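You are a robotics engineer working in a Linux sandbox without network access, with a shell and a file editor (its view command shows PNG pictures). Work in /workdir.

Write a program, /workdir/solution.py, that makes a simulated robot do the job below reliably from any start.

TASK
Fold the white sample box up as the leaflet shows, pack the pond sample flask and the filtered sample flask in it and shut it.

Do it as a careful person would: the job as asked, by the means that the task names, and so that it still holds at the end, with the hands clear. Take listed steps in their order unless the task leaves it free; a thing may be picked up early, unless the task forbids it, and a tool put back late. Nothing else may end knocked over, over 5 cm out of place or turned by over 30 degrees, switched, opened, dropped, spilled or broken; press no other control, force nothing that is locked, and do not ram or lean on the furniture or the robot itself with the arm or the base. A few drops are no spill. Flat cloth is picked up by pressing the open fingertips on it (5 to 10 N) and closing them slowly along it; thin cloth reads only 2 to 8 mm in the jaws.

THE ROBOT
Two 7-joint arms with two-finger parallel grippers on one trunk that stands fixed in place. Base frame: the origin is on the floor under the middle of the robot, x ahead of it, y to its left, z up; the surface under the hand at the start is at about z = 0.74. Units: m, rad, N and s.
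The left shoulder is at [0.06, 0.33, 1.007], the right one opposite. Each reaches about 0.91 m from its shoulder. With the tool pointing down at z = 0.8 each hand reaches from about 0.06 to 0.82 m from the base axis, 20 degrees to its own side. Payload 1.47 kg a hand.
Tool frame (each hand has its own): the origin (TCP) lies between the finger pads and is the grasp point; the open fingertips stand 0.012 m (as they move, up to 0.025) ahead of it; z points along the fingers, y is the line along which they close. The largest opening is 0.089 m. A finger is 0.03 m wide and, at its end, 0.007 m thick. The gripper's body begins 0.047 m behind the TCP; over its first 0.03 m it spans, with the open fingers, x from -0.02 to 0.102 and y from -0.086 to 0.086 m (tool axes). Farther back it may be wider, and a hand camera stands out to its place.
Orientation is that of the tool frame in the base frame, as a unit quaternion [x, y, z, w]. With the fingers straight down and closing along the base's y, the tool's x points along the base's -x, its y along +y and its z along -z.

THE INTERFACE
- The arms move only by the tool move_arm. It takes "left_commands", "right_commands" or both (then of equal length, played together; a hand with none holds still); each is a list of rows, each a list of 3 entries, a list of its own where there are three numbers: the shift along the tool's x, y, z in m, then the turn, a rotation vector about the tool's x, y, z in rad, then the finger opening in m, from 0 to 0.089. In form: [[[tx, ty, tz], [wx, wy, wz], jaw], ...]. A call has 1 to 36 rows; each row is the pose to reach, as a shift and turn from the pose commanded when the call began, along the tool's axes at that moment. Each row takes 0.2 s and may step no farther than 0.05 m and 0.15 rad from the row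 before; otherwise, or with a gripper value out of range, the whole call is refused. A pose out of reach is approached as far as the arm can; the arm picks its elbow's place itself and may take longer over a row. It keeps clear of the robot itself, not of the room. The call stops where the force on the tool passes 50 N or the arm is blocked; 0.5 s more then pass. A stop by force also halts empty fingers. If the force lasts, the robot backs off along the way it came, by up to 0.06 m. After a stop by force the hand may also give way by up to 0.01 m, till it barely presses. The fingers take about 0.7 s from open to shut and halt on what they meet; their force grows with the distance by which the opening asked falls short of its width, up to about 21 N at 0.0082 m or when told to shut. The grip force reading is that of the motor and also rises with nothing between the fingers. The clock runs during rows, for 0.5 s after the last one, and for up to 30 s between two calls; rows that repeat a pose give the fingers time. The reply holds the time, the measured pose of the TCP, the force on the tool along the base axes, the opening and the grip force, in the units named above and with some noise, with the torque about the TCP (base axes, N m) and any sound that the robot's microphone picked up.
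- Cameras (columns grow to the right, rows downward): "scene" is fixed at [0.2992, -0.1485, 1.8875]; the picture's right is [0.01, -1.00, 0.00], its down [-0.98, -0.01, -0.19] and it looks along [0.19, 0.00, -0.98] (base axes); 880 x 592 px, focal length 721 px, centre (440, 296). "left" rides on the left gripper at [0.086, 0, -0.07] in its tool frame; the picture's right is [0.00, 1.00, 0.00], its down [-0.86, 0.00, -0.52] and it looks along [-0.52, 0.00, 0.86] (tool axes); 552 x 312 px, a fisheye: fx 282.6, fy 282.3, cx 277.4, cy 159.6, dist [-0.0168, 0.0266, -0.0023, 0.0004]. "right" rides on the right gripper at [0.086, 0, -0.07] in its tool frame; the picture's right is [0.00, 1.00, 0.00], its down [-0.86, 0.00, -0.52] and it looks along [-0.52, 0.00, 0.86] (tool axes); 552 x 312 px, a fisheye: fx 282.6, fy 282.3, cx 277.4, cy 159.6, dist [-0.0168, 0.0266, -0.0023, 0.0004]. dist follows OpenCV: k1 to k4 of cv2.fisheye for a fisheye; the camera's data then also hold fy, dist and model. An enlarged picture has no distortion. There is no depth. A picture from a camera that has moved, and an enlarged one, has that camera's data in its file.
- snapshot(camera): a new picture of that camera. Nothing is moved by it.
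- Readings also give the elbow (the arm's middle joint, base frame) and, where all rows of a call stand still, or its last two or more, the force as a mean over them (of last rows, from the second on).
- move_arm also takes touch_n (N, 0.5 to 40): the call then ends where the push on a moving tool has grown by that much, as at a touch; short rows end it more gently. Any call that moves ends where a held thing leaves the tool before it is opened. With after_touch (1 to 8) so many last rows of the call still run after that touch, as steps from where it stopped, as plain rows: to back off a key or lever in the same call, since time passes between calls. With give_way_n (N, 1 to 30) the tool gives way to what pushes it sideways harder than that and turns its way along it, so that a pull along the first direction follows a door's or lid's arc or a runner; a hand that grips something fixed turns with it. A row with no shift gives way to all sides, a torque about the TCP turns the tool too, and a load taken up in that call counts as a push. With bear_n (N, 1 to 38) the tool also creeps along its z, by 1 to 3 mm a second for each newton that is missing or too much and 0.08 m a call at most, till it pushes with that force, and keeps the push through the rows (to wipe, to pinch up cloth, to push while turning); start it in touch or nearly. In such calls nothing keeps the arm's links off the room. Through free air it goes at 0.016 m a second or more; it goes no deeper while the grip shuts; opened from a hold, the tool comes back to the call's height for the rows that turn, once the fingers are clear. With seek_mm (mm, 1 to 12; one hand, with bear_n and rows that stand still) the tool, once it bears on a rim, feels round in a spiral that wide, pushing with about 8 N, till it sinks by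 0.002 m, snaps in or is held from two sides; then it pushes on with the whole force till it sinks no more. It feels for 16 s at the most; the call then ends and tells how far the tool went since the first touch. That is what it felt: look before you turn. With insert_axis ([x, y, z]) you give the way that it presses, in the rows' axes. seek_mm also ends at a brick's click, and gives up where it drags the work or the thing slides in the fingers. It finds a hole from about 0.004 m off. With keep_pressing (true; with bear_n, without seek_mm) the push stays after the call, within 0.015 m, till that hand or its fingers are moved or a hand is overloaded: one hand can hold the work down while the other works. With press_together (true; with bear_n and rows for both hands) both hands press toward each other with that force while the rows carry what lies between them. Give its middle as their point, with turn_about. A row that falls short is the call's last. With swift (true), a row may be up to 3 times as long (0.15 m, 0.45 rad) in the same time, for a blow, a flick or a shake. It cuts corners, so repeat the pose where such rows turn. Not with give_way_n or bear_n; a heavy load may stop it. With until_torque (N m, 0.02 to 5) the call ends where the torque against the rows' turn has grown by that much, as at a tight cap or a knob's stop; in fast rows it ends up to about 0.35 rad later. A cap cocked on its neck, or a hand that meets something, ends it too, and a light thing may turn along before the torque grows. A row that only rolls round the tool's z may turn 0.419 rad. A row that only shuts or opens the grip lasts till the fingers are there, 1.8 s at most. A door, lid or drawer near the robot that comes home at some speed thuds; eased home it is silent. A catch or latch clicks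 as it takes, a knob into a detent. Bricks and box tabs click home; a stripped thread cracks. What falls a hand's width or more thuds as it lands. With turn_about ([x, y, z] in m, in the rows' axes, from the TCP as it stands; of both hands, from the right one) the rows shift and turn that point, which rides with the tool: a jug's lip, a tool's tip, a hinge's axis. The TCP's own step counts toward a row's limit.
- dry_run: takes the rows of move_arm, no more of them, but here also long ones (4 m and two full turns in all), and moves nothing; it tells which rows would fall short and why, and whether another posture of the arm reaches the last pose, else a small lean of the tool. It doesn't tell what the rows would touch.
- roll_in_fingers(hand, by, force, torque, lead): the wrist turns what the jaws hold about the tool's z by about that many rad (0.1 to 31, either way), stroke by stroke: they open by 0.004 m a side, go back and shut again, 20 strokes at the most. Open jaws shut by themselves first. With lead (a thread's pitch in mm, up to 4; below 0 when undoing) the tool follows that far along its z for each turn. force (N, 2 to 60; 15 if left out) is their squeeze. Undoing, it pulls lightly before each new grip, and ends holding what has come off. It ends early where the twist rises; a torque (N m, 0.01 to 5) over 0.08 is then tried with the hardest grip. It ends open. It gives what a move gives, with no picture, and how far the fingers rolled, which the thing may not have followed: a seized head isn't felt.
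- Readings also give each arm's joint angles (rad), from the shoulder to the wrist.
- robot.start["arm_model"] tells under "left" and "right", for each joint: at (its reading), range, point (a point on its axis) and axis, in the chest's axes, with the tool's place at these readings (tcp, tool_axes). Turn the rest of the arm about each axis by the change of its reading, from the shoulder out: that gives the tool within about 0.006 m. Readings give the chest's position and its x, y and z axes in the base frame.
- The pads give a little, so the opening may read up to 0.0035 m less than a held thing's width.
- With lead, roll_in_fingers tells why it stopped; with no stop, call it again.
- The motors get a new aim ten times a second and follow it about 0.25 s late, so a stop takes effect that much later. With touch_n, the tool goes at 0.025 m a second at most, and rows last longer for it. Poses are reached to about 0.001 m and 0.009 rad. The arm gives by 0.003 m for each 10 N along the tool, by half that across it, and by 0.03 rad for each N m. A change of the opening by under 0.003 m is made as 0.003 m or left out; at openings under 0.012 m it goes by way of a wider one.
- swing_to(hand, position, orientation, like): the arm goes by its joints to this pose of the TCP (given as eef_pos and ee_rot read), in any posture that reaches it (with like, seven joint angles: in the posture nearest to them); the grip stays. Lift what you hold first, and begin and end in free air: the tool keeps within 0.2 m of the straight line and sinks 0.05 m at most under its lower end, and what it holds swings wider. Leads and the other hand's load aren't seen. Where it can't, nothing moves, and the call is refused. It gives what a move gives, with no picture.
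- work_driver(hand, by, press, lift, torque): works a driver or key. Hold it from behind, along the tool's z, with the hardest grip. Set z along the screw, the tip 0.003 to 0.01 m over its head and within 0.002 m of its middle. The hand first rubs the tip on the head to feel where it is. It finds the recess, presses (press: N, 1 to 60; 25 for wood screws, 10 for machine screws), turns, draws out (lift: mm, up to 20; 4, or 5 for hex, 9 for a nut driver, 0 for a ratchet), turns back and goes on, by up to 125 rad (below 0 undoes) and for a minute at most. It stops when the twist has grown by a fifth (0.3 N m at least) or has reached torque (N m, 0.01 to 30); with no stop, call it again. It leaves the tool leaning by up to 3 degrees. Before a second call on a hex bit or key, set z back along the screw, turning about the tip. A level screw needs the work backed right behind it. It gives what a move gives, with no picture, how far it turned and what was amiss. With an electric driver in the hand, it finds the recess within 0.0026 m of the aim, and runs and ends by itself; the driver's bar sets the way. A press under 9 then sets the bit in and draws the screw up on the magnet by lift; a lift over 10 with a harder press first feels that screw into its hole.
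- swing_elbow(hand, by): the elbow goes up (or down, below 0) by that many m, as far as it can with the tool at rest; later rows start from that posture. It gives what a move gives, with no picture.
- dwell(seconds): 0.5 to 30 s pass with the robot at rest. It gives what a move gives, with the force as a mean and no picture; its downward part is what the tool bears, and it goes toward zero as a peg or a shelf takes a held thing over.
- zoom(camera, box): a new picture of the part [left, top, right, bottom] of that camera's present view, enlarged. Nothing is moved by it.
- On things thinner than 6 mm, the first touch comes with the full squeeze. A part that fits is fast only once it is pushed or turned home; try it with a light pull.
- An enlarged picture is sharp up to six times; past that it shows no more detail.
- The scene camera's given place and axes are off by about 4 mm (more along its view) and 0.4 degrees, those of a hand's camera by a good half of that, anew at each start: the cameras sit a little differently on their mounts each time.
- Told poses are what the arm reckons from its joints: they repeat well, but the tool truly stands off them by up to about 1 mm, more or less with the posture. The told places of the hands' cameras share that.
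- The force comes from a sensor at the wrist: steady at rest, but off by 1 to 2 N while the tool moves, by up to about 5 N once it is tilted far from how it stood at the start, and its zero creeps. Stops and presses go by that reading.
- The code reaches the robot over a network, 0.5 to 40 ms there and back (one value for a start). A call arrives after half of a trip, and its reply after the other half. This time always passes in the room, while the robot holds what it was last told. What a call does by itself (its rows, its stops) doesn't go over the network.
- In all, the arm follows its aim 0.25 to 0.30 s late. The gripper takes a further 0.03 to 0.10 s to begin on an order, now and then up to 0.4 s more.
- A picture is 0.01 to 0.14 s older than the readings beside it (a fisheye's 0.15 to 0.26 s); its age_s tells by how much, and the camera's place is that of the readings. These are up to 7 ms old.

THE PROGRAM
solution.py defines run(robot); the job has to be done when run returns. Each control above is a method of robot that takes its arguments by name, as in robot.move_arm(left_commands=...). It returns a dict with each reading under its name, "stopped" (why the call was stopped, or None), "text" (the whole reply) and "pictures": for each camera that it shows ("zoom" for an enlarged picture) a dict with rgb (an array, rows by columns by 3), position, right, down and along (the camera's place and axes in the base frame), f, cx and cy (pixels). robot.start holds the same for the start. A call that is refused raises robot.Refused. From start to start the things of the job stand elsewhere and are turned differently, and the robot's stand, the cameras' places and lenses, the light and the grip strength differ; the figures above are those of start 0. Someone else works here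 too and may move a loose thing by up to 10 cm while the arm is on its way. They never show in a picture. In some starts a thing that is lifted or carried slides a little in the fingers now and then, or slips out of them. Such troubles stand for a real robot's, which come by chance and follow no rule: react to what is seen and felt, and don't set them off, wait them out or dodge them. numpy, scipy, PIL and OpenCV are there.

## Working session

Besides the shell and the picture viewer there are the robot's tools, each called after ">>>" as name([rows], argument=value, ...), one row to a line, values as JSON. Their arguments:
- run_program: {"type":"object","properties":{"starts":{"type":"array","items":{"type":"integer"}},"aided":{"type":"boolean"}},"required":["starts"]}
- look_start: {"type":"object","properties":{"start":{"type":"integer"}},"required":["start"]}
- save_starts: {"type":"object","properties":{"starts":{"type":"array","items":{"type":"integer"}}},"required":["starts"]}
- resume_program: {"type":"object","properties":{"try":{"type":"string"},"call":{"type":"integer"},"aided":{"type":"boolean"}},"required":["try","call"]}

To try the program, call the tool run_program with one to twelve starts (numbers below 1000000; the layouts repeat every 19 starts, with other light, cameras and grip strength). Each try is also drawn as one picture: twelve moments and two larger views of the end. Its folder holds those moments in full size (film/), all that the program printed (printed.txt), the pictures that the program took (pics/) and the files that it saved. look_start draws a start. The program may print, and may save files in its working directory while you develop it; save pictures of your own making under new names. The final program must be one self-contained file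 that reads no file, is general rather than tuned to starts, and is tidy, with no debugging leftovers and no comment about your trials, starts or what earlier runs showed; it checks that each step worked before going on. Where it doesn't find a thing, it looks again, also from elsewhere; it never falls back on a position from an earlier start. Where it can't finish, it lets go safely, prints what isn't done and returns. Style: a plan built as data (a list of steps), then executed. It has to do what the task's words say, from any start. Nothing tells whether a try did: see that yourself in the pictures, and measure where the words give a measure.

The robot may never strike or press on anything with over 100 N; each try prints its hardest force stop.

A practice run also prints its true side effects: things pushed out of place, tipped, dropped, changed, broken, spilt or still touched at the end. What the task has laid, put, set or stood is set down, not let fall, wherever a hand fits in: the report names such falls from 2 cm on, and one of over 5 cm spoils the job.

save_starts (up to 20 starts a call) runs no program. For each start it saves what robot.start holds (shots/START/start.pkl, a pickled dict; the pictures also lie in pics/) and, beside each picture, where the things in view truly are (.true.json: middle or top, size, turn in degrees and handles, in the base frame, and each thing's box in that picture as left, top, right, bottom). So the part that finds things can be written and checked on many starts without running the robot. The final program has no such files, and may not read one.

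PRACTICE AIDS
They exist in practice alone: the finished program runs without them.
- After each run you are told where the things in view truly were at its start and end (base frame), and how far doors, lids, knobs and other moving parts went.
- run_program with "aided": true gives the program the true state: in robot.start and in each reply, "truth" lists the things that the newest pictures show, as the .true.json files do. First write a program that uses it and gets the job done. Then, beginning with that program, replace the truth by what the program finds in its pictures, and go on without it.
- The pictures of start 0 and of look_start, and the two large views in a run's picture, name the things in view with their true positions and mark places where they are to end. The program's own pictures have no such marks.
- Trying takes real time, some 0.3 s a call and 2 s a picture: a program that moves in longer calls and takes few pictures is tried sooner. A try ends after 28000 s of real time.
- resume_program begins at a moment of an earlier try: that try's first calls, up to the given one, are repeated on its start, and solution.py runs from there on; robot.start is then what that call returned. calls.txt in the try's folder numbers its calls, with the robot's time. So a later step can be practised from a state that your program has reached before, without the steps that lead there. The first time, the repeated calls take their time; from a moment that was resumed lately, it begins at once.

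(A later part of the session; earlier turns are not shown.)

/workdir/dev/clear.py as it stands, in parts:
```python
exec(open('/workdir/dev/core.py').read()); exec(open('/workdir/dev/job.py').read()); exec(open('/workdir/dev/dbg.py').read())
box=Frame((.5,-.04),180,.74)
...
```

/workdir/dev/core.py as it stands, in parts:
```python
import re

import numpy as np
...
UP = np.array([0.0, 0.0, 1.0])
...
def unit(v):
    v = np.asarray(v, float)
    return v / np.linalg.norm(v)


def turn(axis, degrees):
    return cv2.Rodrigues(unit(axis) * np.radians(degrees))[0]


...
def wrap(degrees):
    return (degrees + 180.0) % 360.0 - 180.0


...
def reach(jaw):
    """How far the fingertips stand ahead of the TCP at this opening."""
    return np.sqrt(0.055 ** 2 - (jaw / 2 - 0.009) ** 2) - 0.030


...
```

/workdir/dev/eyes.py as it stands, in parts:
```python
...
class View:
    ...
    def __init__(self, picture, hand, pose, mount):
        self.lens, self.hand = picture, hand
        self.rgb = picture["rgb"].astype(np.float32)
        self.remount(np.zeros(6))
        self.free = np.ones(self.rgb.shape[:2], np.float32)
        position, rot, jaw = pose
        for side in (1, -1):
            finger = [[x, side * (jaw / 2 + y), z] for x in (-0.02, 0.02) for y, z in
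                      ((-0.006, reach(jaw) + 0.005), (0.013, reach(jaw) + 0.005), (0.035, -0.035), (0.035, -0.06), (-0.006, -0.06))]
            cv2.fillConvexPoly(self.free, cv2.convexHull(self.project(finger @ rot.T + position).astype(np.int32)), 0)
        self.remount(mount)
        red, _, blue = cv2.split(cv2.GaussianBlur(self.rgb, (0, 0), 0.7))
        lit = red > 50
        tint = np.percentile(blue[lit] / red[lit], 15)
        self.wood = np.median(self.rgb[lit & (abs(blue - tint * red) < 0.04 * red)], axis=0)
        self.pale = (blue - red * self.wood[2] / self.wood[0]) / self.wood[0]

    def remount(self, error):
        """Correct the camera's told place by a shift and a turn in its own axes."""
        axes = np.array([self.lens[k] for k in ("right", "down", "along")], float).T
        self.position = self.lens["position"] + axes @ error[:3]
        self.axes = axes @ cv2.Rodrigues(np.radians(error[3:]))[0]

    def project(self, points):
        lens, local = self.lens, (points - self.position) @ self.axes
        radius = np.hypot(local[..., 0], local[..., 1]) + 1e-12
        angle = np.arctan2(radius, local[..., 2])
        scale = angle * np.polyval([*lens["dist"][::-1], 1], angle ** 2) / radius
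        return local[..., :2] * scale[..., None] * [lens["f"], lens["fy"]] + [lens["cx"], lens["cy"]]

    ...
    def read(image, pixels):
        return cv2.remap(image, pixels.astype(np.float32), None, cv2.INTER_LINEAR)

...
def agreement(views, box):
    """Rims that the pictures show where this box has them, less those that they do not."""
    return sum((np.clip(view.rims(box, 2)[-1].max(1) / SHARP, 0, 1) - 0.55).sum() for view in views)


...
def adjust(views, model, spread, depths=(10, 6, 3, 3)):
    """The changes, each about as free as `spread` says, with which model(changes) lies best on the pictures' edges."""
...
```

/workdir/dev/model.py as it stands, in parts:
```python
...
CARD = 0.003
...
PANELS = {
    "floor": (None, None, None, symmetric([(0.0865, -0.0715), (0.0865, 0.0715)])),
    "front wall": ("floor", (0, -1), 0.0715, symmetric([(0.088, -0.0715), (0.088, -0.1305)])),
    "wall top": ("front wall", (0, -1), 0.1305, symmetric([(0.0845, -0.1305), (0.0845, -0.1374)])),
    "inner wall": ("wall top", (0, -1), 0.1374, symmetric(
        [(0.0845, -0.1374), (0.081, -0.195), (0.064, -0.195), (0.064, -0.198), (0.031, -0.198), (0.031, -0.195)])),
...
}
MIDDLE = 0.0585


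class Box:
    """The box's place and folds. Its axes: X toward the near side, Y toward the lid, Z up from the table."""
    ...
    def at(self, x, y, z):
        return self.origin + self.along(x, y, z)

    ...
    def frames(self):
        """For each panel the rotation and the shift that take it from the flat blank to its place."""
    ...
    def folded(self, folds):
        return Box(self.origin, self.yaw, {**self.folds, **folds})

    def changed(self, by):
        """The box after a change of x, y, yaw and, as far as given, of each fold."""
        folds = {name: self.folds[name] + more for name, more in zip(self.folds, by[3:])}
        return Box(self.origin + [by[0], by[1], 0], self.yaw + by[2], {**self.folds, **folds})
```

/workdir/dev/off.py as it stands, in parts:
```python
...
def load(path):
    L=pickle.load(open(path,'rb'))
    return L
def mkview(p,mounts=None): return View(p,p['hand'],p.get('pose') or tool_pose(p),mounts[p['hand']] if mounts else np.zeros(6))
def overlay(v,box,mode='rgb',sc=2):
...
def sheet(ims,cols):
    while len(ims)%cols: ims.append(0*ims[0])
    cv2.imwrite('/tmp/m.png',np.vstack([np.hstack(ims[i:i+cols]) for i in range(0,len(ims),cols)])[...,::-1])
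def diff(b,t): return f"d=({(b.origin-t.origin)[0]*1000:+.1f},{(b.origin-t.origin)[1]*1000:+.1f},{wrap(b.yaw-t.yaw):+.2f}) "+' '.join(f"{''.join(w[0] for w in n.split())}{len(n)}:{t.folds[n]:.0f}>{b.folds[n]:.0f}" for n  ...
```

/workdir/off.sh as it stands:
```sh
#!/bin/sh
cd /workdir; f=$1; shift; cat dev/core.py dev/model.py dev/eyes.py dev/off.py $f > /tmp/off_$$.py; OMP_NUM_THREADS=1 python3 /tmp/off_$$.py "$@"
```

View /tmp/m.png

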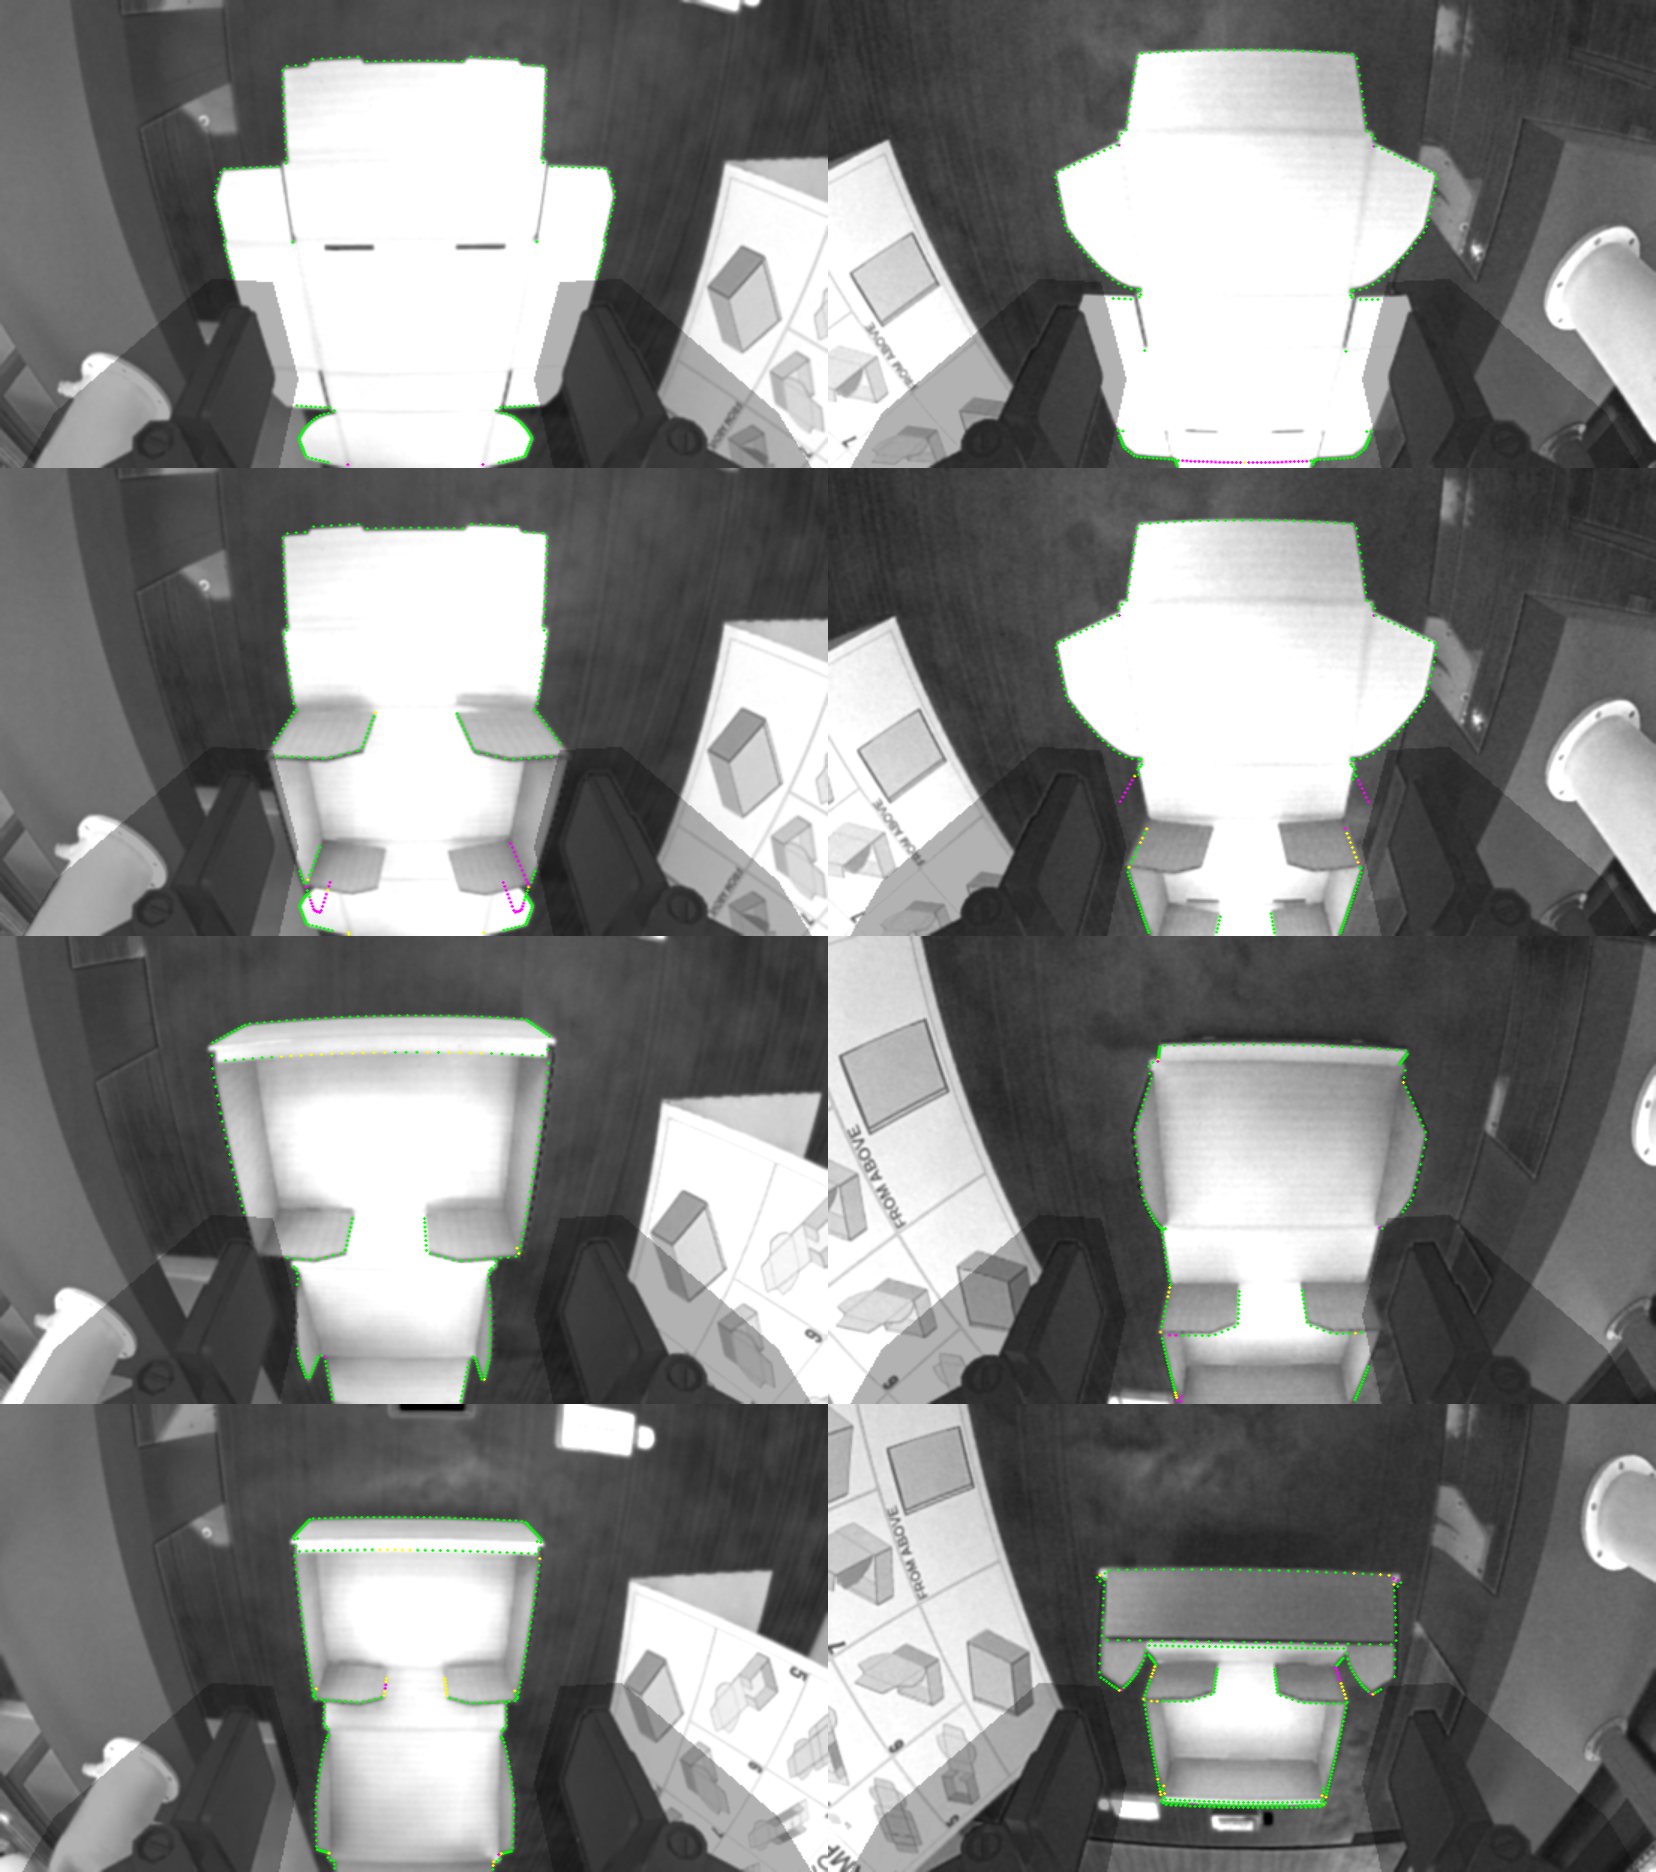

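```bash
cd /workdir && python3 - <<'E'
s=open('dev/eyes.py').read()
a=s.index("        self.remount(np.zeros(6))\n"); b=s.index("        red, _, blue")
s=s[:a]+'''        self.remount(mount)
        self.free = np.ones(self.rgb.shape[:2], np.float32)
        position, rot, jaw = pose
        for side in (1, -1):
            finger = [[x, side * (jaw / 2 + y), z] for x in (-0.017, 0.017) for y, z in
                      ((-0.002, reach(jaw) + 0.002), (0.009, reach(jaw) + 0.002), (0.022, -0.03), (0.022, -0.05), (-0.002, -0.05))]
            cv2.fillConvexPoly(self.free, cv2.convexHull(self.project(finger @ rot.T + position).astype(np.int32)), 0)
'''+s[b:]
open('dev/eyes.py','w').write(s)
E
cat > /tmp/a.py <<'E'
ims=[]
for path in ['045_start14','045_start2','045_start8','045_start11','041_start16','043_start8']:
    L=load(f'runs/{path}/log.pkl')
    views=[mkview(p) for p in L if p['tag'] in('calib',)]
    T=Box(*L[0]['box']); b0=T.changed([.004,-.003,1])
    def model(c):
        for v in views: v.remount(c[3:9] if v.hand=='left' else c[9:])
        return b0.changed(c[:3])
    t=time.time()
    c=adjust(views,model,np.r_[.02,.02,5,np.tile([.0025]*3+[.25]*3,2)],(14,8,4,3,3))
    print(path,len(views),f'{time.time()-t:.1f}s',diff(b0.changed(c[:3]),T),'L',(c[3:6]*1000).round(1),c[6:9].round(2),'R',(c[9:12]*1000).round(1),c[12:].round(2),'rest',np.median(abs(adjust.rest)).round(2),np.median(adjust.rest).round(2),len(adjust.rest))
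    M={'left':c[3:9],'right':c[9:]}
    for i,p in enumerate(L):
        if 'box' in p and p['hand']=='left' and p['tag'] not in('hover','mid','lid','survey'):
            T=Box(*p['box']); vs=[mkview(q,M) for q in L[i:i+2]]; b=T.changed([.004,-.003,1])
            sp=np.r_[.02,.02,5,[1 if abs(f)<5 else 5 for f in b.folds.values()]]
            c2=adjust(vs,b.changed,sp); b=b.changed(c2)
            if path in('045_start14','045_start2'): print('   ',i,p['tag'][:14],diff(b,T),np.median(abs(adjust.rest)).round(2),round(agreement(vs,b)))
    ims+=[overlay(mkview(L[k],M),None,'rgb',.75) for k in (4,5)]
sheet(ims,4)
E
./off.sh /tmp/a.py
```

```text
045_start14 10 0.2s d=(+0.5,-0.7,-0.18)  L [-0.4  1.7 -1.2] [0.31 0.05 0.17] R [ 0.3  0.1 -2.5] [-0.26 -0.09 -0.06] rest 0.21 0.06 1684
    12 look d=(+0.4,-0.8,-0.18)  0.18 169
    16 look d=(+0.3,-0.7,-0.15)  0.18 173
    20 look d=(+0.2,-0.7,-0.12)  0.17 171
    24 look d=(+0.2,-0.6,-0.15)  0.15 171
    28 square d=(+0.1,-0.5,+0.09)  0.19 185
    34 fold_side[-1] d=(+0.7,-0.9,-0.13)  0.16 191
    40 fold_side[1] d=(+0.6,-0.7,-0.12)  0.16 189
    44 fold_ears[-1] d=(-0.3,-0.9,+0.11)  0.22 197
    48 fold_ears[1] d=(+0.1,-0.4,+0.09) nfe14:87>90 0.17 170
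    54 fold_front[] d=(-0.1,-0.5,+0.02)  0.15 238
    60 fold_flap[] d=(+0.8,-0.9,-0.27)  0.18 222
    66 fold_wing[1] d=(-0.1,-0.3,-0.07)  0.14 226
    72 fold_wing[-1] d=(+0.7,-0.2,-0.11)  0.14 215
    78 raise_lid[] d=(-0.2,-0.4,-0.03)  0.18 266
    82 pack['pond fla d=(-0.3,-0.4,+0.01) wt8:85>65 iw10:94>81 0.2 239
    86 pack['filtered d=(-0.2,-0.7,+0.01) wt8:85>65 iw10:94>79 0.19 238
    90 shut[] d=(-0.2,-0.6,-0.05)  0.11 136
045_start2 10 0.2s d=(-0.0,+0.8,+0.12)  L [ 1.2  2.  -1.4] [-0.13 -0.02 -0.21] R [ 1.5  2.5 -0.8] [-0.06  0.28  0.14] rest 0.19 -0.08 1720
    12 look d=(+0.3,+0.6,+0.18)  0.18 182
    16 square d=(+1.1,+0.4,+0.30)  0.13 154
    20 square d=(+0.4,+0.9,+0.29)  0.16 229
    24 square d=(+0.7,+0.1,+0.02)  0.2 185
    30 fold_side[-1] d=(+0.9,+0.0,-0.10)  0.19 188
    36 fold_side[1] d=(+0.3,-0.3,+0.22)  0.17 181
    40 fold_ears[-1] d=(+0.3,+0.3,+0.20)  0.19 197
    44 fold_ears[1] d=(+0.3,+0.4,+0.10)  0.2 178
    50 fold_front[] d=(-0.2,+0.4,+0.22)  0.16 229
    56 fold_flap[] d=(+0.4,+0.8,+0.19)  0.16 229
    62 fold_wing[1] d=(+0.9,-0.1,+0.15)  0.14 217
    68 fold_wing[-1] d=(-0.0,-0.1,+0.32)  0.15 211
    74 raise_lid[] d=(-0.3,+0.9,+0.31) f4:65>68 0.21 282
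    78 pack['pond fla d=(-0.2,+0.9,+0.31) f4:65>68 0.21 259
    82 pack['filtered d=(-0.1,+0.9,+0.27) f4:65>68 fbe12:90>87 0.14 241
    86 shut[] d=(-0.2,+0.1,+0.44) wt8:87>83 0.16 171
045_start8 10 0.2s d=(+0.3,+0.4,-0.00)  L [ 2.5  1.1 -2.5] [-0.11  0.18  0.41] R [ 0.9  3.3 -0.9] [-0.09  0.23  0.09] rest 0.16 -0.03 1744
045_start11 10 0.2s d=(+0.7,+0.9,-0.03)  L [-0.1  0.3 -7.5] [-0.25  0.14  0.05] R [ 1.9  2.7 -0. ] [0.   0.18 0.13] rest 0.16 0.04 1697
041_start16 10 0.2s d=(+0.4,-0.2,+0.02)  L [ 0.9  1.6 -2. ] [ 0.   -0.1   0.45] R [ 0.9  3.1 -6.4] [-0.06  0.3   0.06] rest 0.17 0.04 1899
043_start8 10 0.2s d=(+0.3,+0.5,+0.01)  L [ 2.4  1.2 -2.4] [-0.09  0.21  0.38] R [ 0.9  3.3 -0.9] [-0.1   0.25  0.07] rest 0.17 -0.02 1719
```

View /tmp/m.png

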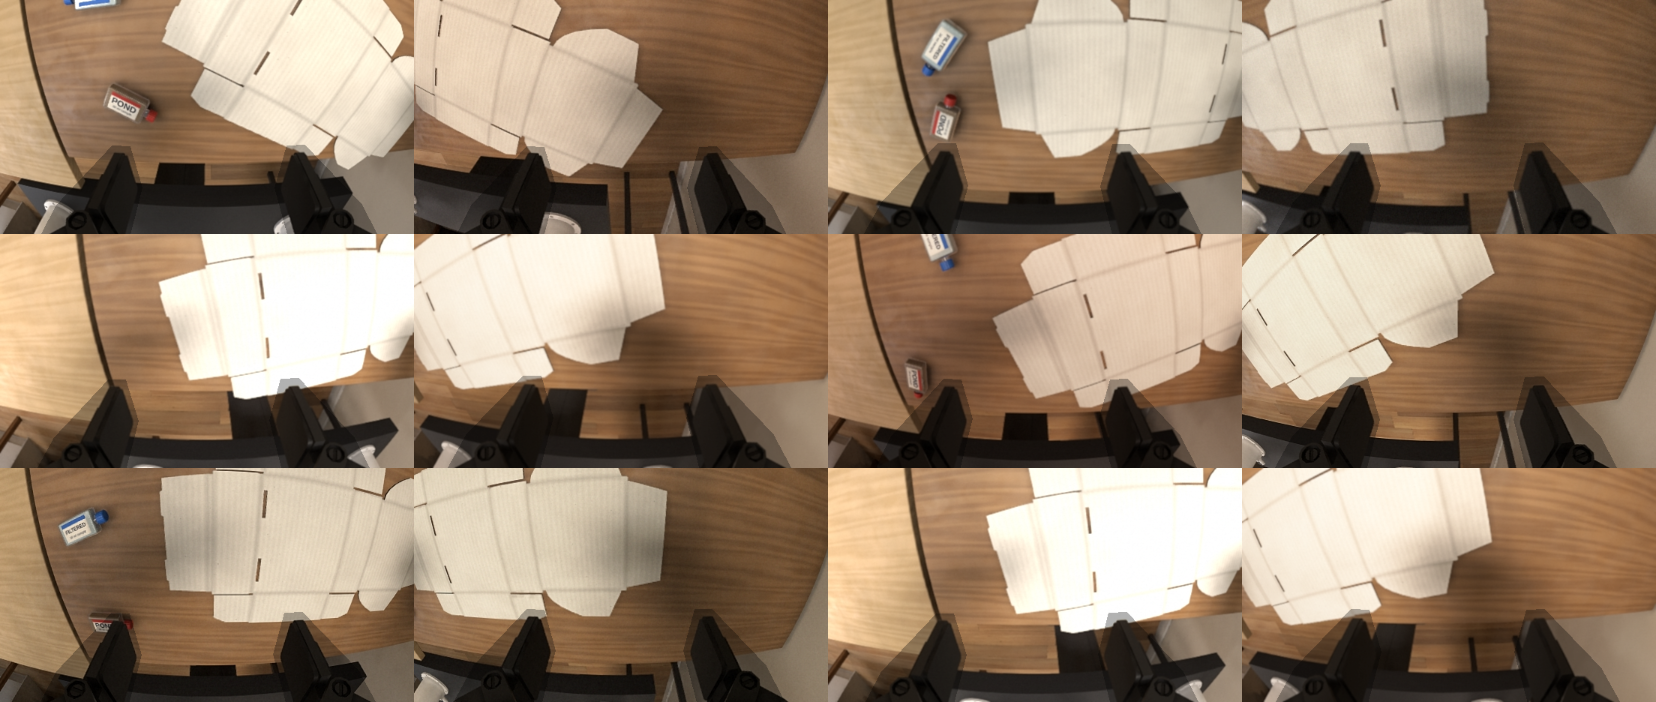

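```bash
cd /workdir && cat > /tmp/a.py <<'E'
ims=[]
for path in ['045_start14','045_start2','045_start8','045_start11','041_start16']:
    L=load(f'runs/{path}/log.pkl'); row=[]
    for i,p in enumerate(L):
        if p['tag'] in('flask','over flask') or (p['hand']=='left' and (p['tag']=='survey' or 'pack' in p['tag'])):
            v=mkview(p)
            for t in p['truth']:
                if 'flask' in t['name']:
                    g=np.stack(np.meshgrid(np.arange(-.06,.06,.0008),np.arange(-.04,.04,.0008),[0.009]),-1)[:,:,0]
                    px=v.project(g@turn(UP,t['yaw']).T+t['centre'])
                    if v.read(v.free,px).mean()<.7: continue
                    im=v.read(v.rgb,px).astype(np.uint8)[::-1].copy(); cv2.putText(im,f"{path[-2:]} {i} {p['tag'][:6]}",(2,10),0,.35,(0,255,255)); row.append(im)
    ims+=row[:22]
sheet(ims,11)
E
./off.sh /tmp/a.py
```

```text
(no output)
```

View /tmp/m.png

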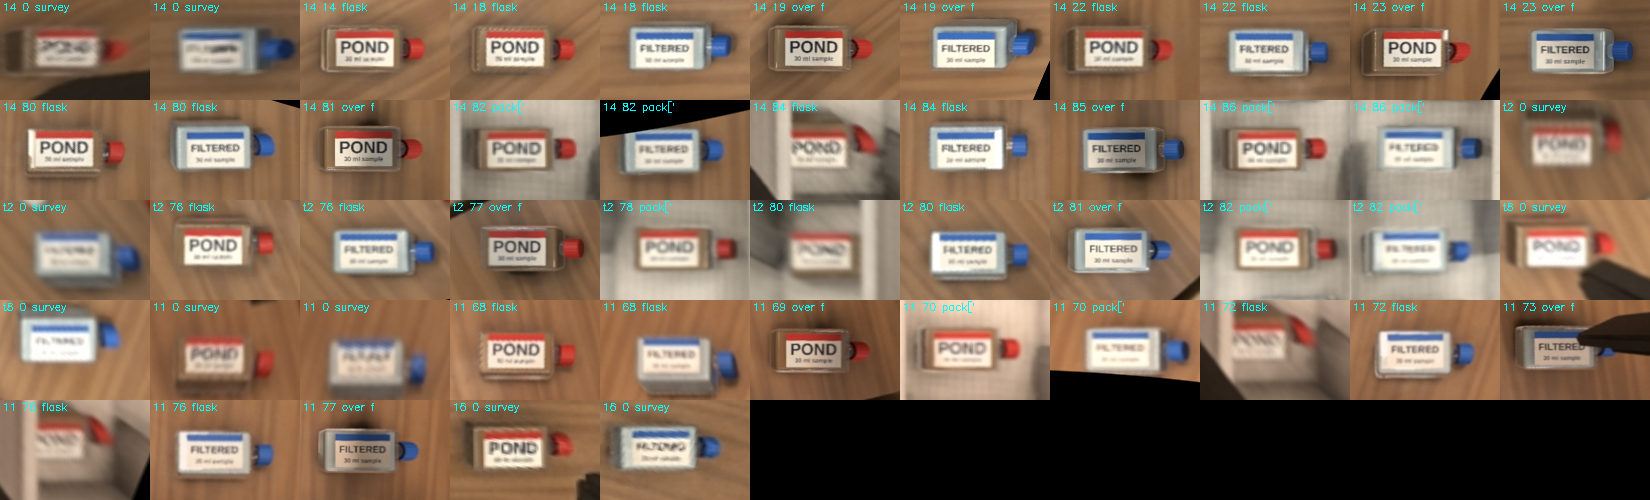

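```bash
cd /workdir && cat > /tmp/a.py <<'E'
for path in ['045_start14','045_start2','045_start11','041_start16']:
    L=load(f'runs/{path}/log.pkl'); prev=None; out=[]
    for i,p in enumerate(L):
        if 'box' in p and p['hand']=='left' and p['tag']!='hover':
            b=Box(*p['box'])
            if prev: out.append(f"{p['tag'][:10]}[{(b.origin-prev.origin)[0]*1000:.0f},{(b.origin-prev.origin)[1]*1000:.0f},{wrap(b.yaw-prev.yaw):.0f}] "+' '.join(f"{''.join(w[0] for w in n.split())}={b.folds[n]:.0f}" for n in b.folds if abs(b.folds[n]-prev.folds[n])>2))
            prev=b
    print(path,' | '.join(out[-20:]))
    W=np.array([mkview(p).wood for p in L if p['hand']=='left' and p['tag'] not in('hover','mid')][:14]); print(W[:,0].round(),(W[:,2]/W[:,0]).round(2))
for s in range(19):
    import json
    T={t['name']:t for t in json.load(open(f'shots/{s}/pics/000_scene.true.json'))['things']}
    b=T['white sample box']; m=Box(b['centre'],b['yaw']).at(0,MIDDLE,0)
    print(s,m[:2].round(2),b['yaw'],[T[n]['centre'][:2] for n in T if 'flask' in n],T['box leaflet']['centre'][:2],end=' ;')
E
./off.sh /tmp/a.py
```

```text
045_start14 square[-72,55,27]  | mid[1,-4,0] fs=24 | fold_side[[-1,2,-0] fs=83 | mid[9,-6,-0] ns=24 | fold_side[[-5,3,1] ns=85 nfe=-10 | fold_ears[[1,0,-0] ns=83 fs=80 nfe=87 ffe=86 | fold_ears[[0,-1,-0]  | mid[2,-1,0] iw=21 nbe=87 fbe=87 | fold_front[30,133,-1] fw=90 wt=85 iw=94 ns=89 fs=89 nfe=90 ffe=90 | mid[1,-4,0] f=25 | fold_flap[[-1,2,0] f=64 | mid[7,-6,-0] nw=22 | fold_wing[[-3,3,-0] nw=88 | mid[2,-5,-0] fw=26 | fold_wing[[-1,2,-0] fw=87 | lid[2,-3,-1] bw=15 | raise_lid[[0,1,0] bw=42 | pack['pond[0,0,0]  | pack['filt[0,0,0]  | shut[][0,0,-0] bw=90 l=90 f=90 nbe=90 fbe=90
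[120. 129. 150. 130. 115. 121. 125. 139. 134. 131. 145. 142. 132. 137.] [0.52 0.5  0.55 0.51 0.52 0.5  0.5  0.5  0.51 0.51 0.51 0.51 0.52 0.51]
045_start2 square[-98,-60,88]  | mid[2,-3,-0] fs=24 | fold_side[[-1,1,0] fs=84 | mid[9,-5,-0] ns=25 | fold_side[[-4,3,0] ns=85 nfe=-9 | fold_ears[[0,-1,0] ns=83 fs=81 nfe=87 ffe=86 | fold_ears[[1,-1,-0] fs=84 | mid[3,-1,-0] iw=21 nbe=86 fbe=91 | fold_front[28,132,-1] fw=90 wt=87 iw=92 ns=89 fs=89 nfe=90 ffe=90 | mid[1,-3,0] f=26 | fold_flap[[-1,1,-0] f=65 | mid[7,-5,-0] nw=23 | fold_wing[[-4,3,-0] nw=88 | mid[3,-6,-0] fw=25 | fold_wing[[0,3,-0] fw=88 | lid[2,-4,-1] bw=16 | raise_lid[[-1,1,0] bw=42 | pack['pond[0,0,0]  | pack['filt[0,0,0]  | shut[][1,0,-0] bw=88 l=92 f=88 nbe=90
[140. 132. 145. 140. 156. 139. 141. 147. 139. 146. 139. 143. 147. 149.] [0.53 0.52 0.53 0.52 0.53 0.51 0.52 0.52 0.53 0.51 0.51 0.51 0.52 0.52]
045_start11 look[0,0,-0]  | square[-78,-6,-23]  | mid[2,-4,-0] fs=25 | fold_side[[-1,1,-0] fs=83 | mid[9,-5,-0] ns=25 | fold_side[[-4,3,0] ns=85 nfe=-8 | fold_ears[[1,0,0] ns=82 nfe=88 ffe=92 | fold_ears[[0,-1,-0] fs=81 | mid[3,-1,0] iw=20 nbe=87 fbe=87 | fold_front[-24,133,-0] fw=90 wt=86 iw=94 ns=89 fs=89 nfe=90 | mid[1,-4,0] f=25 | fold_flap[[0,2,-0] f=63 | mid[7,-6,0] nw=26 | fold_wing[[-3,4,-0] nw=87 | mid[2,-6,-0] fw=26 | fold_wing[[-1,3,0] fw=88 | lid[2,-4,-1] bw=16 | raise_lid[[0,1,1] bw=42 | pack['pond[0,0,0]  | again[0,0,0] 
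[145. 142. 134. 147. 123. 150. 154. 152. 147. 147. 148. 149. 154. 155.] [0.46 0.46 0.46 0.46 0.46 0.45 0.46 0.44 0.44 0.44 0.44 0.44 0.44 0.45]
041_start16 look[0,0,0]  | look[0,0,0]  | square[-156,-101,0]  | mid[2,-4,-0]  | fold_side[[-1,1,0]  | mid[7,-5,-0] ns=25 | fold_side[[-4,3,0] ns=85 nfe=-9 nbe=-9 | fold_ears[[0,0,-0] ns=82 nfe=86 | fold_ears[[1,-1,0] nbe=87 | mid[-14,129,-0] iw=21 | fold_front[1,-6,0] fw=90 wt=86 iw=93 ns=89 nfe=90 | mid[1,-4,0] f=26 | fold_flap[[-1,2,-0] f=64 | mid[10,-5,-0] nw=26
[144. 137. 133. 140. 113. 134. 139. 143. 156. 159. 136. 142. 145. 141.] [0.5  0.49 0.47 0.49 0.5  0.49 0.48 0.49 0.48 0.48 0.47 0.47 0.47 0.48]Traceback (most recent call last):
  File "/tmp/off_4634.py", line 430, in <module>
    print(s,m[:2].round(2),b['yaw'],[T[n]['centre'][:2] for n in T if 'flask' in n],T['box leaflet']['centre'][:2],end=' ;')
                                                                                    ~^^^^^^^^^^^^^^^
KeyError: 'box leaflet'
```

```bash
cd /workdir && cat > dev/eyes.py <<'E'


def chart(grain=0.0005, spacing=0.005):
    """A map of the flat blank's panels, and points along their rims: panel, place and outward normal."""
    atlas, rims = np.full((1400, 1400), -1, np.int8), []
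    for number, (_, _, _, corners) in enumerate(PANELS.values()):
        corners = np.array(corners)
        cv2.fillPoly(atlas, [np.round(corners / grain).astype(np.int32) + 700], number)
        for a, b in zip(corners, np.roll(corners, -1, axis=0)):
            normal = unit([b[1] - a[1], a[0] - b[0]]) * np.sign(cv2.contourArea(corners.astype(np.float32), True))
            count = int(np.linalg.norm(b - a) / spacing)
            rims += [[number, *(a + (b - a) * (k + 0.5) / count), *normal] for k in range(count)]
    rims = np.array(rims)

    def panel_at(spots):
        cells = np.clip(spots / grain + 700.5, 0, 1399).astype(int)
        return atlas[cells[..., 1], cells[..., 0]]

    return panel_at, rims[:, 0].astype(int), rims[:, 1:3], rims[:, 3:]


panel_at, RIM_PANEL, RIM, RIM_NORMAL = chart()
SHARP = 0.08  # the drop in paleness across two pixels that counts as a clear edge


class View:
    """One picture of a hand's camera. `pale` is 0 on the table's wood, lit or shaded, and more on card."""

    def __init__(self, picture, hand, pose, mount):
        self.lens, self.hand = picture, hand
        self.remount(mount)
        self.rgb = cv2.GaussianBlur(picture["rgb"].astype(np.float32), (0, 0), 0.7)
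        self.free = np.ones(self.rgb.shape[:2], np.float32)
        position, rot, jaw = pose
        for side in (1, -1):
            finger = [[x, side * (jaw / 2 + y), z] for x in (-0.017, 0.017) for y, z in
                      ((-0.002, reach(jaw) + 0.002), (0.009, reach(jaw) + 0.002), (0.022, -0.03), (0.022, -0.05), (-0.002, -0.05))]
            cv2.fillConvexPoly(self.free, cv2.convexHull(self.project(finger @ rot.T + position).astype(np.int32)), 0)
        red, _, blue = cv2.split(self.rgb)
        lit = red > 0.3 * np.percentile(red, 90)
        tint = np.percentile(blue[lit] / red[lit], 15)
        self.wood = np.median(self.rgb[lit & (abs(blue - tint * red) < 0.04 * red)], axis=0)
        self.pale = (blue - red * self.wood[2] / self.wood[0]) / self.wood[0]

    def remount(self, error):
        """Correct the camera's told place by a shift and a turn in its own axes."""
        axes = np.array([self.lens[k] for k in ("right", "down", "along")], float).T
        self.position = self.lens["position"] + axes @ error[:3]
        self.axes = axes @ cv2.Rodrigues(np.radians(error[3:]))[0]

    def project(self, points):
        lens, local = self.lens, (points - self.position) @ self.axes
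        radius = np.hypot(local[..., 0], local[..., 1]) + 1e-12
        angle = np.arctan2(radius, local[..., 2])
        scale = angle * np.polyval([*lens["dist"][::-1], 1], angle ** 2) / radius
        return local[..., :2] * scale[..., None] * [lens["f"], lens["fy"]] + [lens["cx"], lens["cy"]]

    def read(self, image, pixels):
        """The image's values at these pixels; 0 outside it and on the fingers."""
        image, free = (cv2.remap(i, pixels.astype(np.float32), None, cv2.INTER_LINEAR) for i in (image, self.free))
        return image * (free > 0.99)

    def rims(self, box, depth):
        """The rims of the box that should stand out from what lies behind them: their panels, their places on the
        blank, their pixels and normals, and the drop in paleness at each of the pixels within `depth` along the normal."""
        rots, shifts = box.frames()
        eye = np.einsum("pji,pj->pi", rots, self.position - shifts)
        face = np.where(eye[:, 2] > CARD / 2, CARD, 0.0)

        def struck(rays):
            rays = rays @ rots
            lengths = (face - eye[:, 2])[:, None] / (rays[..., 2] + 1e-12)
            hit = panel_at(eye[:, None, :2] + lengths[..., None] * rays[..., :2]) == np.arange(len(rots))[:, None]
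            lengths = np.where(hit & (lengths > 0), lengths, np.inf)
            return lengths.argmin(0), lengths.min(0)

        spots = np.c_[RIM, face[RIM_PANEL]]
        rays = np.einsum("nij,nj->ni", rots[RIM_PANEL], spots) + shifts[RIM_PANEL] - self.position
        ranges = np.linalg.norm(rays, axis=1)
        rays /= ranges[:, None]
        aside = np.cross(rays, np.einsum("nij,nj->ni", rots[RIM_PANEL, :, :2], RIM_NORMAL @ [[0, 1], [-1, 0]]))
        aside *= (np.sign(eye[RIM_PANEL, 2] - CARD / 2) / np.linalg.norm(aside, axis=1) / self.lens["f"])[:, None]
        pixels = self.project(self.position + rays)
        normals = self.project(self.position + rays + aside) - pixels
        normals /= np.linalg.norm(normals, axis=1)[:, None]
        profiles = pixels[:, None] + normals[:, None] * np.arange(-depth - 1, depth + 2)[:, None]
        (panel, inner), (_, outer) = struck(rays - 1.5 * aside), struck(rays + 4 * aside)
        keep = (panel == RIM_PANEL) & np.isfinite(inner) & (outer > ranges + 0.012) & self.read(self.free, profiles).all(1)
        pale = self.read(self.pale, profiles)[keep]
        drop = pale[:, :-2] - pale[:, 2:]
        drop = np.where(np.isinf(outer[keep])[:, None], drop, abs(drop))
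        return RIM_PANEL[keep], spots[keep], pixels[keep], normals[keep], drop

    def edges(self, box, depth):
        """For the box's rims the nearest clear edges: panels, places on the blank, pixels, normals and weights."""
        panels, spots, pixels, normals, drop = self.rims(box, depth)
        peak = 1 + (drop * (1 - 0.5 * np.linspace(-1, 1, 2 * depth + 1) ** 2))[:, 1:-1].argmax(1)
        before, at, after = (drop[np.arange(len(peak)), peak + k] for k in (-1, 0, 1))
        good = (at > 0.6 * SHARP) & (at > before) & (at > after)
        offset = peak - depth + (after - before) / np.where(good, 4 * at - 2 * before - 2 * after, 1)
        return [a[good] for a in (panels, spots, pixels + normals * offset[:, None], normals, np.minimum(at / SHARP / 2, 1))]


def shown(views, box, panels=PANELS):
    """For each point on the rims of these panels, how clearly the pictures show it: 0 to 1."""
    wanted = np.array([name in panels for name in PANELS])
    rims = [view.rims(box, 2) for view in views]
    return np.concatenate([np.clip(drop[wanted[panel]].max(1) / SHARP, 0, 1) for panel, *_, drop in rims])


def likeliest(views, boxes):
    return max(boxes, key=lambda box: (shown(views, box) - 0.6).sum())


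def adjust(views, model, spread, depths):
    """The changes, each about as free as `spread` says, with which model(changes) lies best on the pictures' edges."""
    scales = np.diag(spread)[np.flatnonzero(spread)]
    changes = np.zeros(len(scales))
    for depth in depths:
        box = model(changes @ scales)
        found = [view.edges(box, depth) for view in views]

        def misfit(changes):
            rots, shifts = model(changes @ scales).frames()
            return np.concatenate([((view.project(np.einsum("nij,nj->ni", rots[panels], spots) + shifts[panels]) - pixels) * normals).sum(1)
                                   for view, (panels, spots, pixels, normals, _) in zip(views, found)])

        errors, step = misfit(changes), 0 * changes
        slopes = np.array([(misfit(changes + nudge) - errors) / 0.01 for nudge in 0.01 * np.eye(len(changes))])
        for tolerance in np.geomspace(depth / 2, depth / 5, 6):
            weights = 0.5 * np.concatenate([edges[-1] for edges in found]) / (1 + ((errors + step @ slopes) / tolerance) ** 2)
            step = -np.linalg.solve(slopes * weights @ slopes.T + np.eye(len(changes)), slopes * weights @ errors + changes)
        changes = changes + step
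    return changes @ scales


def settle(views, box, depths=(12, 6, 3, 3)):
    """The box moved and bent a little so that it lies on the pictures' edges."""
    give = [3 if 5 < fold and not (name in CHAINS[0] and box.folds["front wall"] > 84) else 0.3 for name, fold in box.folds.items()]
    return box.changed(adjust(views, box.changed, [0.02, 0.02, 5, *give], depths))


def refold(views, box, chain):
    """The box with this chain of creases at the angles that suit the pictures best."""
    steps = np.linspace(0, 90, (10, 8, 5)[len(chain) - 1])
    spread = [0, 0, 0] + [10 * (name in chain) for name in box.folds]
    trials = [box.folded(dict(zip(chain, angles))) for angles in itertools.product(steps, repeat=len(chain))]
    return likeliest(views, [box] + [trial.changed(adjust(views, trial.changed, spread, (12, 4))) for trial in trials])


def grid(low, high, step, z):
    """Points of a level plane, x along the rows and y along the columns."""
    x, y = np.meshgrid(np.arange(low[0], high[0], step), np.arange(low[1], high[1], step), indexing="ij")
    return np.stack([x, y, np.full_like(x, z)], -1)


def seek(views, box, step=0.005):
    """The likeliest few places of the box anywhere on the table, by its outline from above."""
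    points = grid((0.1, -0.8), (0.95, 0.55), step, box.origin[2])
    card = sum(view.read(np.clip(view.pale / 0.1 - 1.5, -1, 1), view.project(points)) for view in views)
    around, found = grid((-0.36, -0.36), (0.36 + step / 2,) * 2, step, 0), []
    for yaw in range(0, 360, 5):
        inside = np.zeros(around.shape[:2], np.uint8)
        for panel, rot, shift in zip(PANELS.values(), *Box((0, 0, 0), yaw, box.folds).frames()):
            cv2.fillPoly(inside, [np.round((np.array(panel[3]) @ rot[:2, :2].T + shift[:2] + 0.36)[:, ::-1] / step).astype(np.int32)], 1)
        ring = cv2.dilate(inside, np.ones((13, 13))) - inside
        score = cv2.filter2D(np.clip(card, -1, 1), -1, inside / inside.sum() - ring / ring.sum(), borderType=cv2.BORDER_CONSTANT)
        found.append((score.max(), yaw, points[np.unravel_index(score.argmax(), score.shape)]))
    return [Box(origin, yaw, box.folds) for _, yaw, origin in sorted(found)[-8:]]


def recognise(views, guesses):
    """The box as the pictures show it, starting from these guesses; None if they do not show it."""
    box = likeliest(views, [settle(views, guess) for guess in guesses])
    if shown(views, box).mean() < 0.7:
        box = likeliest(views, [box] + [settle(views, place, (24, 12, 6, 3)) for guess in guesses for place in seek(views, guess)])
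    for chain in CHAINS:
        moving = [name for name in PANELS if name in chain or PANELS[name][0] in chain]
        if (1 - shown(views, box, moving)).sum() > 12:
            box = refold(views, box, chain)
    box = settle(views, box, (4, 3))
    clear = shown(views, box)
    return box if clear.sum() > 120 and clear.mean() > 0.7 else None


def spot_flask(view, name, low, high, table, step=0.002):
    """A flask's best match within this part of the table: score, middle and the direction of its cap."""
    red, green, blue = cv2.split(view.rgb / view.wood)
    own, other = (red, green) if FLASKS[name] == "red" else (blue, 1.8 * red)
    colour = np.clip((own - other) / (own + other + 0.3), 0, 0.35) / 0.35
    points = grid(low, high, step, table)
    caps, tops = (view.read(colour, view.project(points + UP * z)) for z in (0.011, 0.018))
    best = (0.0, None, None)
    for yaw in range(0, 360, 6):
        x, y, _ = np.moveaxis(grid((-0.06, -0.06), (0.06 + step / 2,) * 2, step, 0) @ turn(UP, yaw), -1, 0)

        def contrast(image, part, surround):
            return cv2.filter2D(image, -1, part / part.sum() - surround / surround.sum(), borderType=cv2.BORDER_CONSTANT)

        cap = contrast(caps, (abs(x - 0.035) < 0.006) & (abs(y) < 0.008), abs(np.hypot(x - 0.035, y) - 0.017) < 0.003)
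        band = contrast(tops, (abs(x + 0.008) < 0.022) & (abs(y - 0.012) < 0.003), (abs(x + 0.008) < 0.028) & (abs(abs(y - 0.012) - 0.009) < 0.003))
        score = np.maximum(cap, 0) * np.maximum(band, 0)
        if score.max() > best[0]:
            best = (score.max(), points[np.unravel_index(score.argmax(), score.shape)], yaw)
    return best
E
python3 - <<'E'
s=open('/workdir/dev/core.py').read()
s=s.replace("import re\n","import itertools\nimport re\nfrom collections import namedtuple\n",1); open('/workdir/dev/core.py','w').write(s)
s=open('/workdir/dev/model.py').read()
s=s.replace("MIDDLE = 0.0585\n",'''CHAINS = [("front wall", "wall top", "inner wall"), ("back wall", "lid")]
CHAINS += [(name,) for name in list(PANELS)[1:] if name not in CHAINS[0] + CHAINS[1]]
MIDDLE = 0.0585  # the Y of the flat blank's middle
FLASKS = {"pond sample flask": "red", "filtered sample flask": "blue"}
''')
open('/workdir/dev/model.py','w').write(s)
E
cat > /tmp/a.py <<'E'
def calib(L):
    views=[mkview(p) for p in L if p['tag'] in('calib',)]; b0=Box(*L[0]['box'])
    def model(c):
        for v in views: v.remount(c[3:9] if v.hand=='left' else c[9:])
        return b0.changed(c[:3])
    c=adjust(views,model,np.r_[.02,.02,5,np.tile([.0025]*3+[.25]*3,2)],(14,8,4,3,3))
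    return {'left':c[3:9],'right':c[9:]}
for path in sys.argv[1:]:
    L=load(f'runs/{path}/log.pkl'); M=calib(L); T=Box(*L[0]['box']); t=time.time()
    vs=[mkview(q) for q in L[:2]]; b=recognise(vs,[Box([.5,0,.74],0)]); print(path,'survey',diff(b,T) if b else None,f'{time.time()-t:.1f}s',shown(vs,b).mean().round(2) if b else '')
    S=[(i,Box(*p['box'])) for i,p in enumerate(L) if 'box' in p and p['hand']=='left' and p['tag'] not in('hover','mid','lid','survey','look')]
    for (_,prev),(i,T) in zip(S,S[1:]):
        vs=[mkview(q,M) for q in L[i:i+2]]; t=time.time()
        b=recognise(vs,[prev]); 
        print('  ',i,L[i]['tag'][:12],diff(b,T) if b else None,f'{time.time()-t:.1f}s',(shown(vs,b).mean().round(2),len(shown(vs,b))) if b else '')
E
(./off.sh /tmp/a.py 045_start14 > /tmp/o1 2>&1 &  ./off.sh /tmp/a.py 045_start2 045_start8 >/tmp/o2 2>&1; wait); cat /tmp/o1 /tmp/o2 | sed 's/np.float[0-9]*//g'
```

```text
045_start14 survey d=(-0.4,-1.2,-0.06) fw10:-0>-14 wt8:-0>-6 iw10:-0>41 2.5s 0.95
   34 fold_side[-1 d=(+0.7,-0.7,-0.12) fw10:0>-3 wt8:0>14 iw10:-0>-7 2.1s ((0.93), 523)
   40 fold_side[1] d=(+0.6,-0.5,-0.11) fw10:0>-4 wt8:0>14 iw10:-0>-8 nfe14:-10>0 nbe13:0>-9 2.4s ((0.9), 576)
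   44 fold_ears[-1 d=(-0.3,-0.7,+0.11) fw10:0>6 wt8:0>-9 iw10:-0>-6 nbe13:0>-9 2.6s ((0.96), 535)
   48 fold_ears[1] d=(+0.1,-0.4,+0.10) nfe14:87>90 nbe13:0>88 fbe12:-1>88 0.7s ((0.97), 554)
   54 fold_front[] d=(-0.1,-0.4,+0.02) wt8:85>90 iw10:94>68 nfe14:90>83 ffe13:90>85 3.2s ((0.99), 552)
   60 fold_flap[] d=(+0.9,-0.9,-0.28)  1.2s ((0.98), 516)
   66 fold_wing[1] d=(-0.1,-0.3,-0.06)  1.2s ((0.99), 518)
   72 fold_wing[-1 d=(+0.7,-0.2,-0.11)  1.2s ((0.98), 499)
   78 raise_lid[] d=(+0.0,-0.3,-0.08) wt8:85>21 iw10:94>35 3.4s ((0.93), 695)
   82 pack['pond f d=(-0.4,-0.3,+0.01) wt8:85>15 iw10:94>42 2.0s ((0.94), 703)
   86 pack['filter d=(-0.1,-0.5,-0.02) wt8:85>16 iw10:94>41 2.0s ((0.94), 708)
   90 shut[] d=(-0.2,-0.1,-0.10) f4:90>70 1.6s ((0.93), 336)
045_start2 survey d=(+4.3,-2.3,+0.16)  1.6s 0.93
   20 square d=(+0.4,+0.9,+0.29)  0.7s ((1.0), 511)
   24 square d=(+0.7,+0.2,+0.02) fw10:-0>5 wt8:0>-9 iw10:0>-6 2.5s ((0.98), 439)
   30 fold_side[-1 d=(+0.9,-0.0,-0.09)  0.2s ((0.95), 471)
   36 fold_side[1] d=(+0.3,-0.3,+0.22) wt8:0>11 iw10:0>-8 nfe14:-9>-0 nbe13:0>-9 2.4s ((0.9), 556)
   40 fold_ears[-1 d=(+0.3,+0.3,+0.20) wt8:0>-7 iw10:0>-5 nbe13:0>-9 2.6s ((0.95), 545)
   44 fold_ears[1] d=(+0.3,+0.4,+0.10) wt8:-0>-10 iw10:0>9 nbe13:0>87 fbe12:-1>91 2.6s ((0.97), 584)
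   50 fold_front[] d=(-0.2,+0.3,+0.22) wt8:87>74 nfe14:90>85 ffe13:90>84 3.1s ((0.96), 555)
   56 fold_flap[] d=(+0.4,+0.9,+0.20)  1.1s ((0.98), 537)
   62 fold_wing[1] d=(+0.9,-0.1,+0.13)  1.1s ((0.97), 512)
   68 fold_wing[-1 d=(+0.0,-0.1,+0.31)  1.1s ((0.97), 496)
   74 raise_lid[] d=(-0.1,+0.9,+0.32)  1.6s ((0.96), 684)
   78 pack['pond f d=(-0.2,+0.9,+0.30) f4:65>68 0.3s ((0.94), 644)
   82 pack['filter d=(-0.2,+0.9,+0.29) f4:65>68 fbe12:90>87 2.1s ((0.93), 644)
   86 shut[] d=(-0.1,+0.8,+0.43) f4:88>67 nbe13:90>86 1.6s ((0.89), 345)
045_start8 survey d=(-0.1,-3.8,+0.76) wt8:-0>-5 iw10:-0>-7 3.4s 0.87
   22 fold_side[-1 d=(+0.9,+0.8,-0.24)  2.1s ((0.93), 541)
   28 fold_side[1] d=(+0.7,+0.4,-0.19) nfe14:-8>-0 nbe13:0>-8 0.5s ((0.92), 541)
   32 fold_ears[-1 d=(+0.8,+0.8,-0.21) fw10:0>5 wt8:-0>-8 iw10:0>-6 nbe13:0>-8 2.7s ((0.96), 527)
   36 again d=(+0.7,+0.8,-0.05)  1.1s ((0.91), 450)
```

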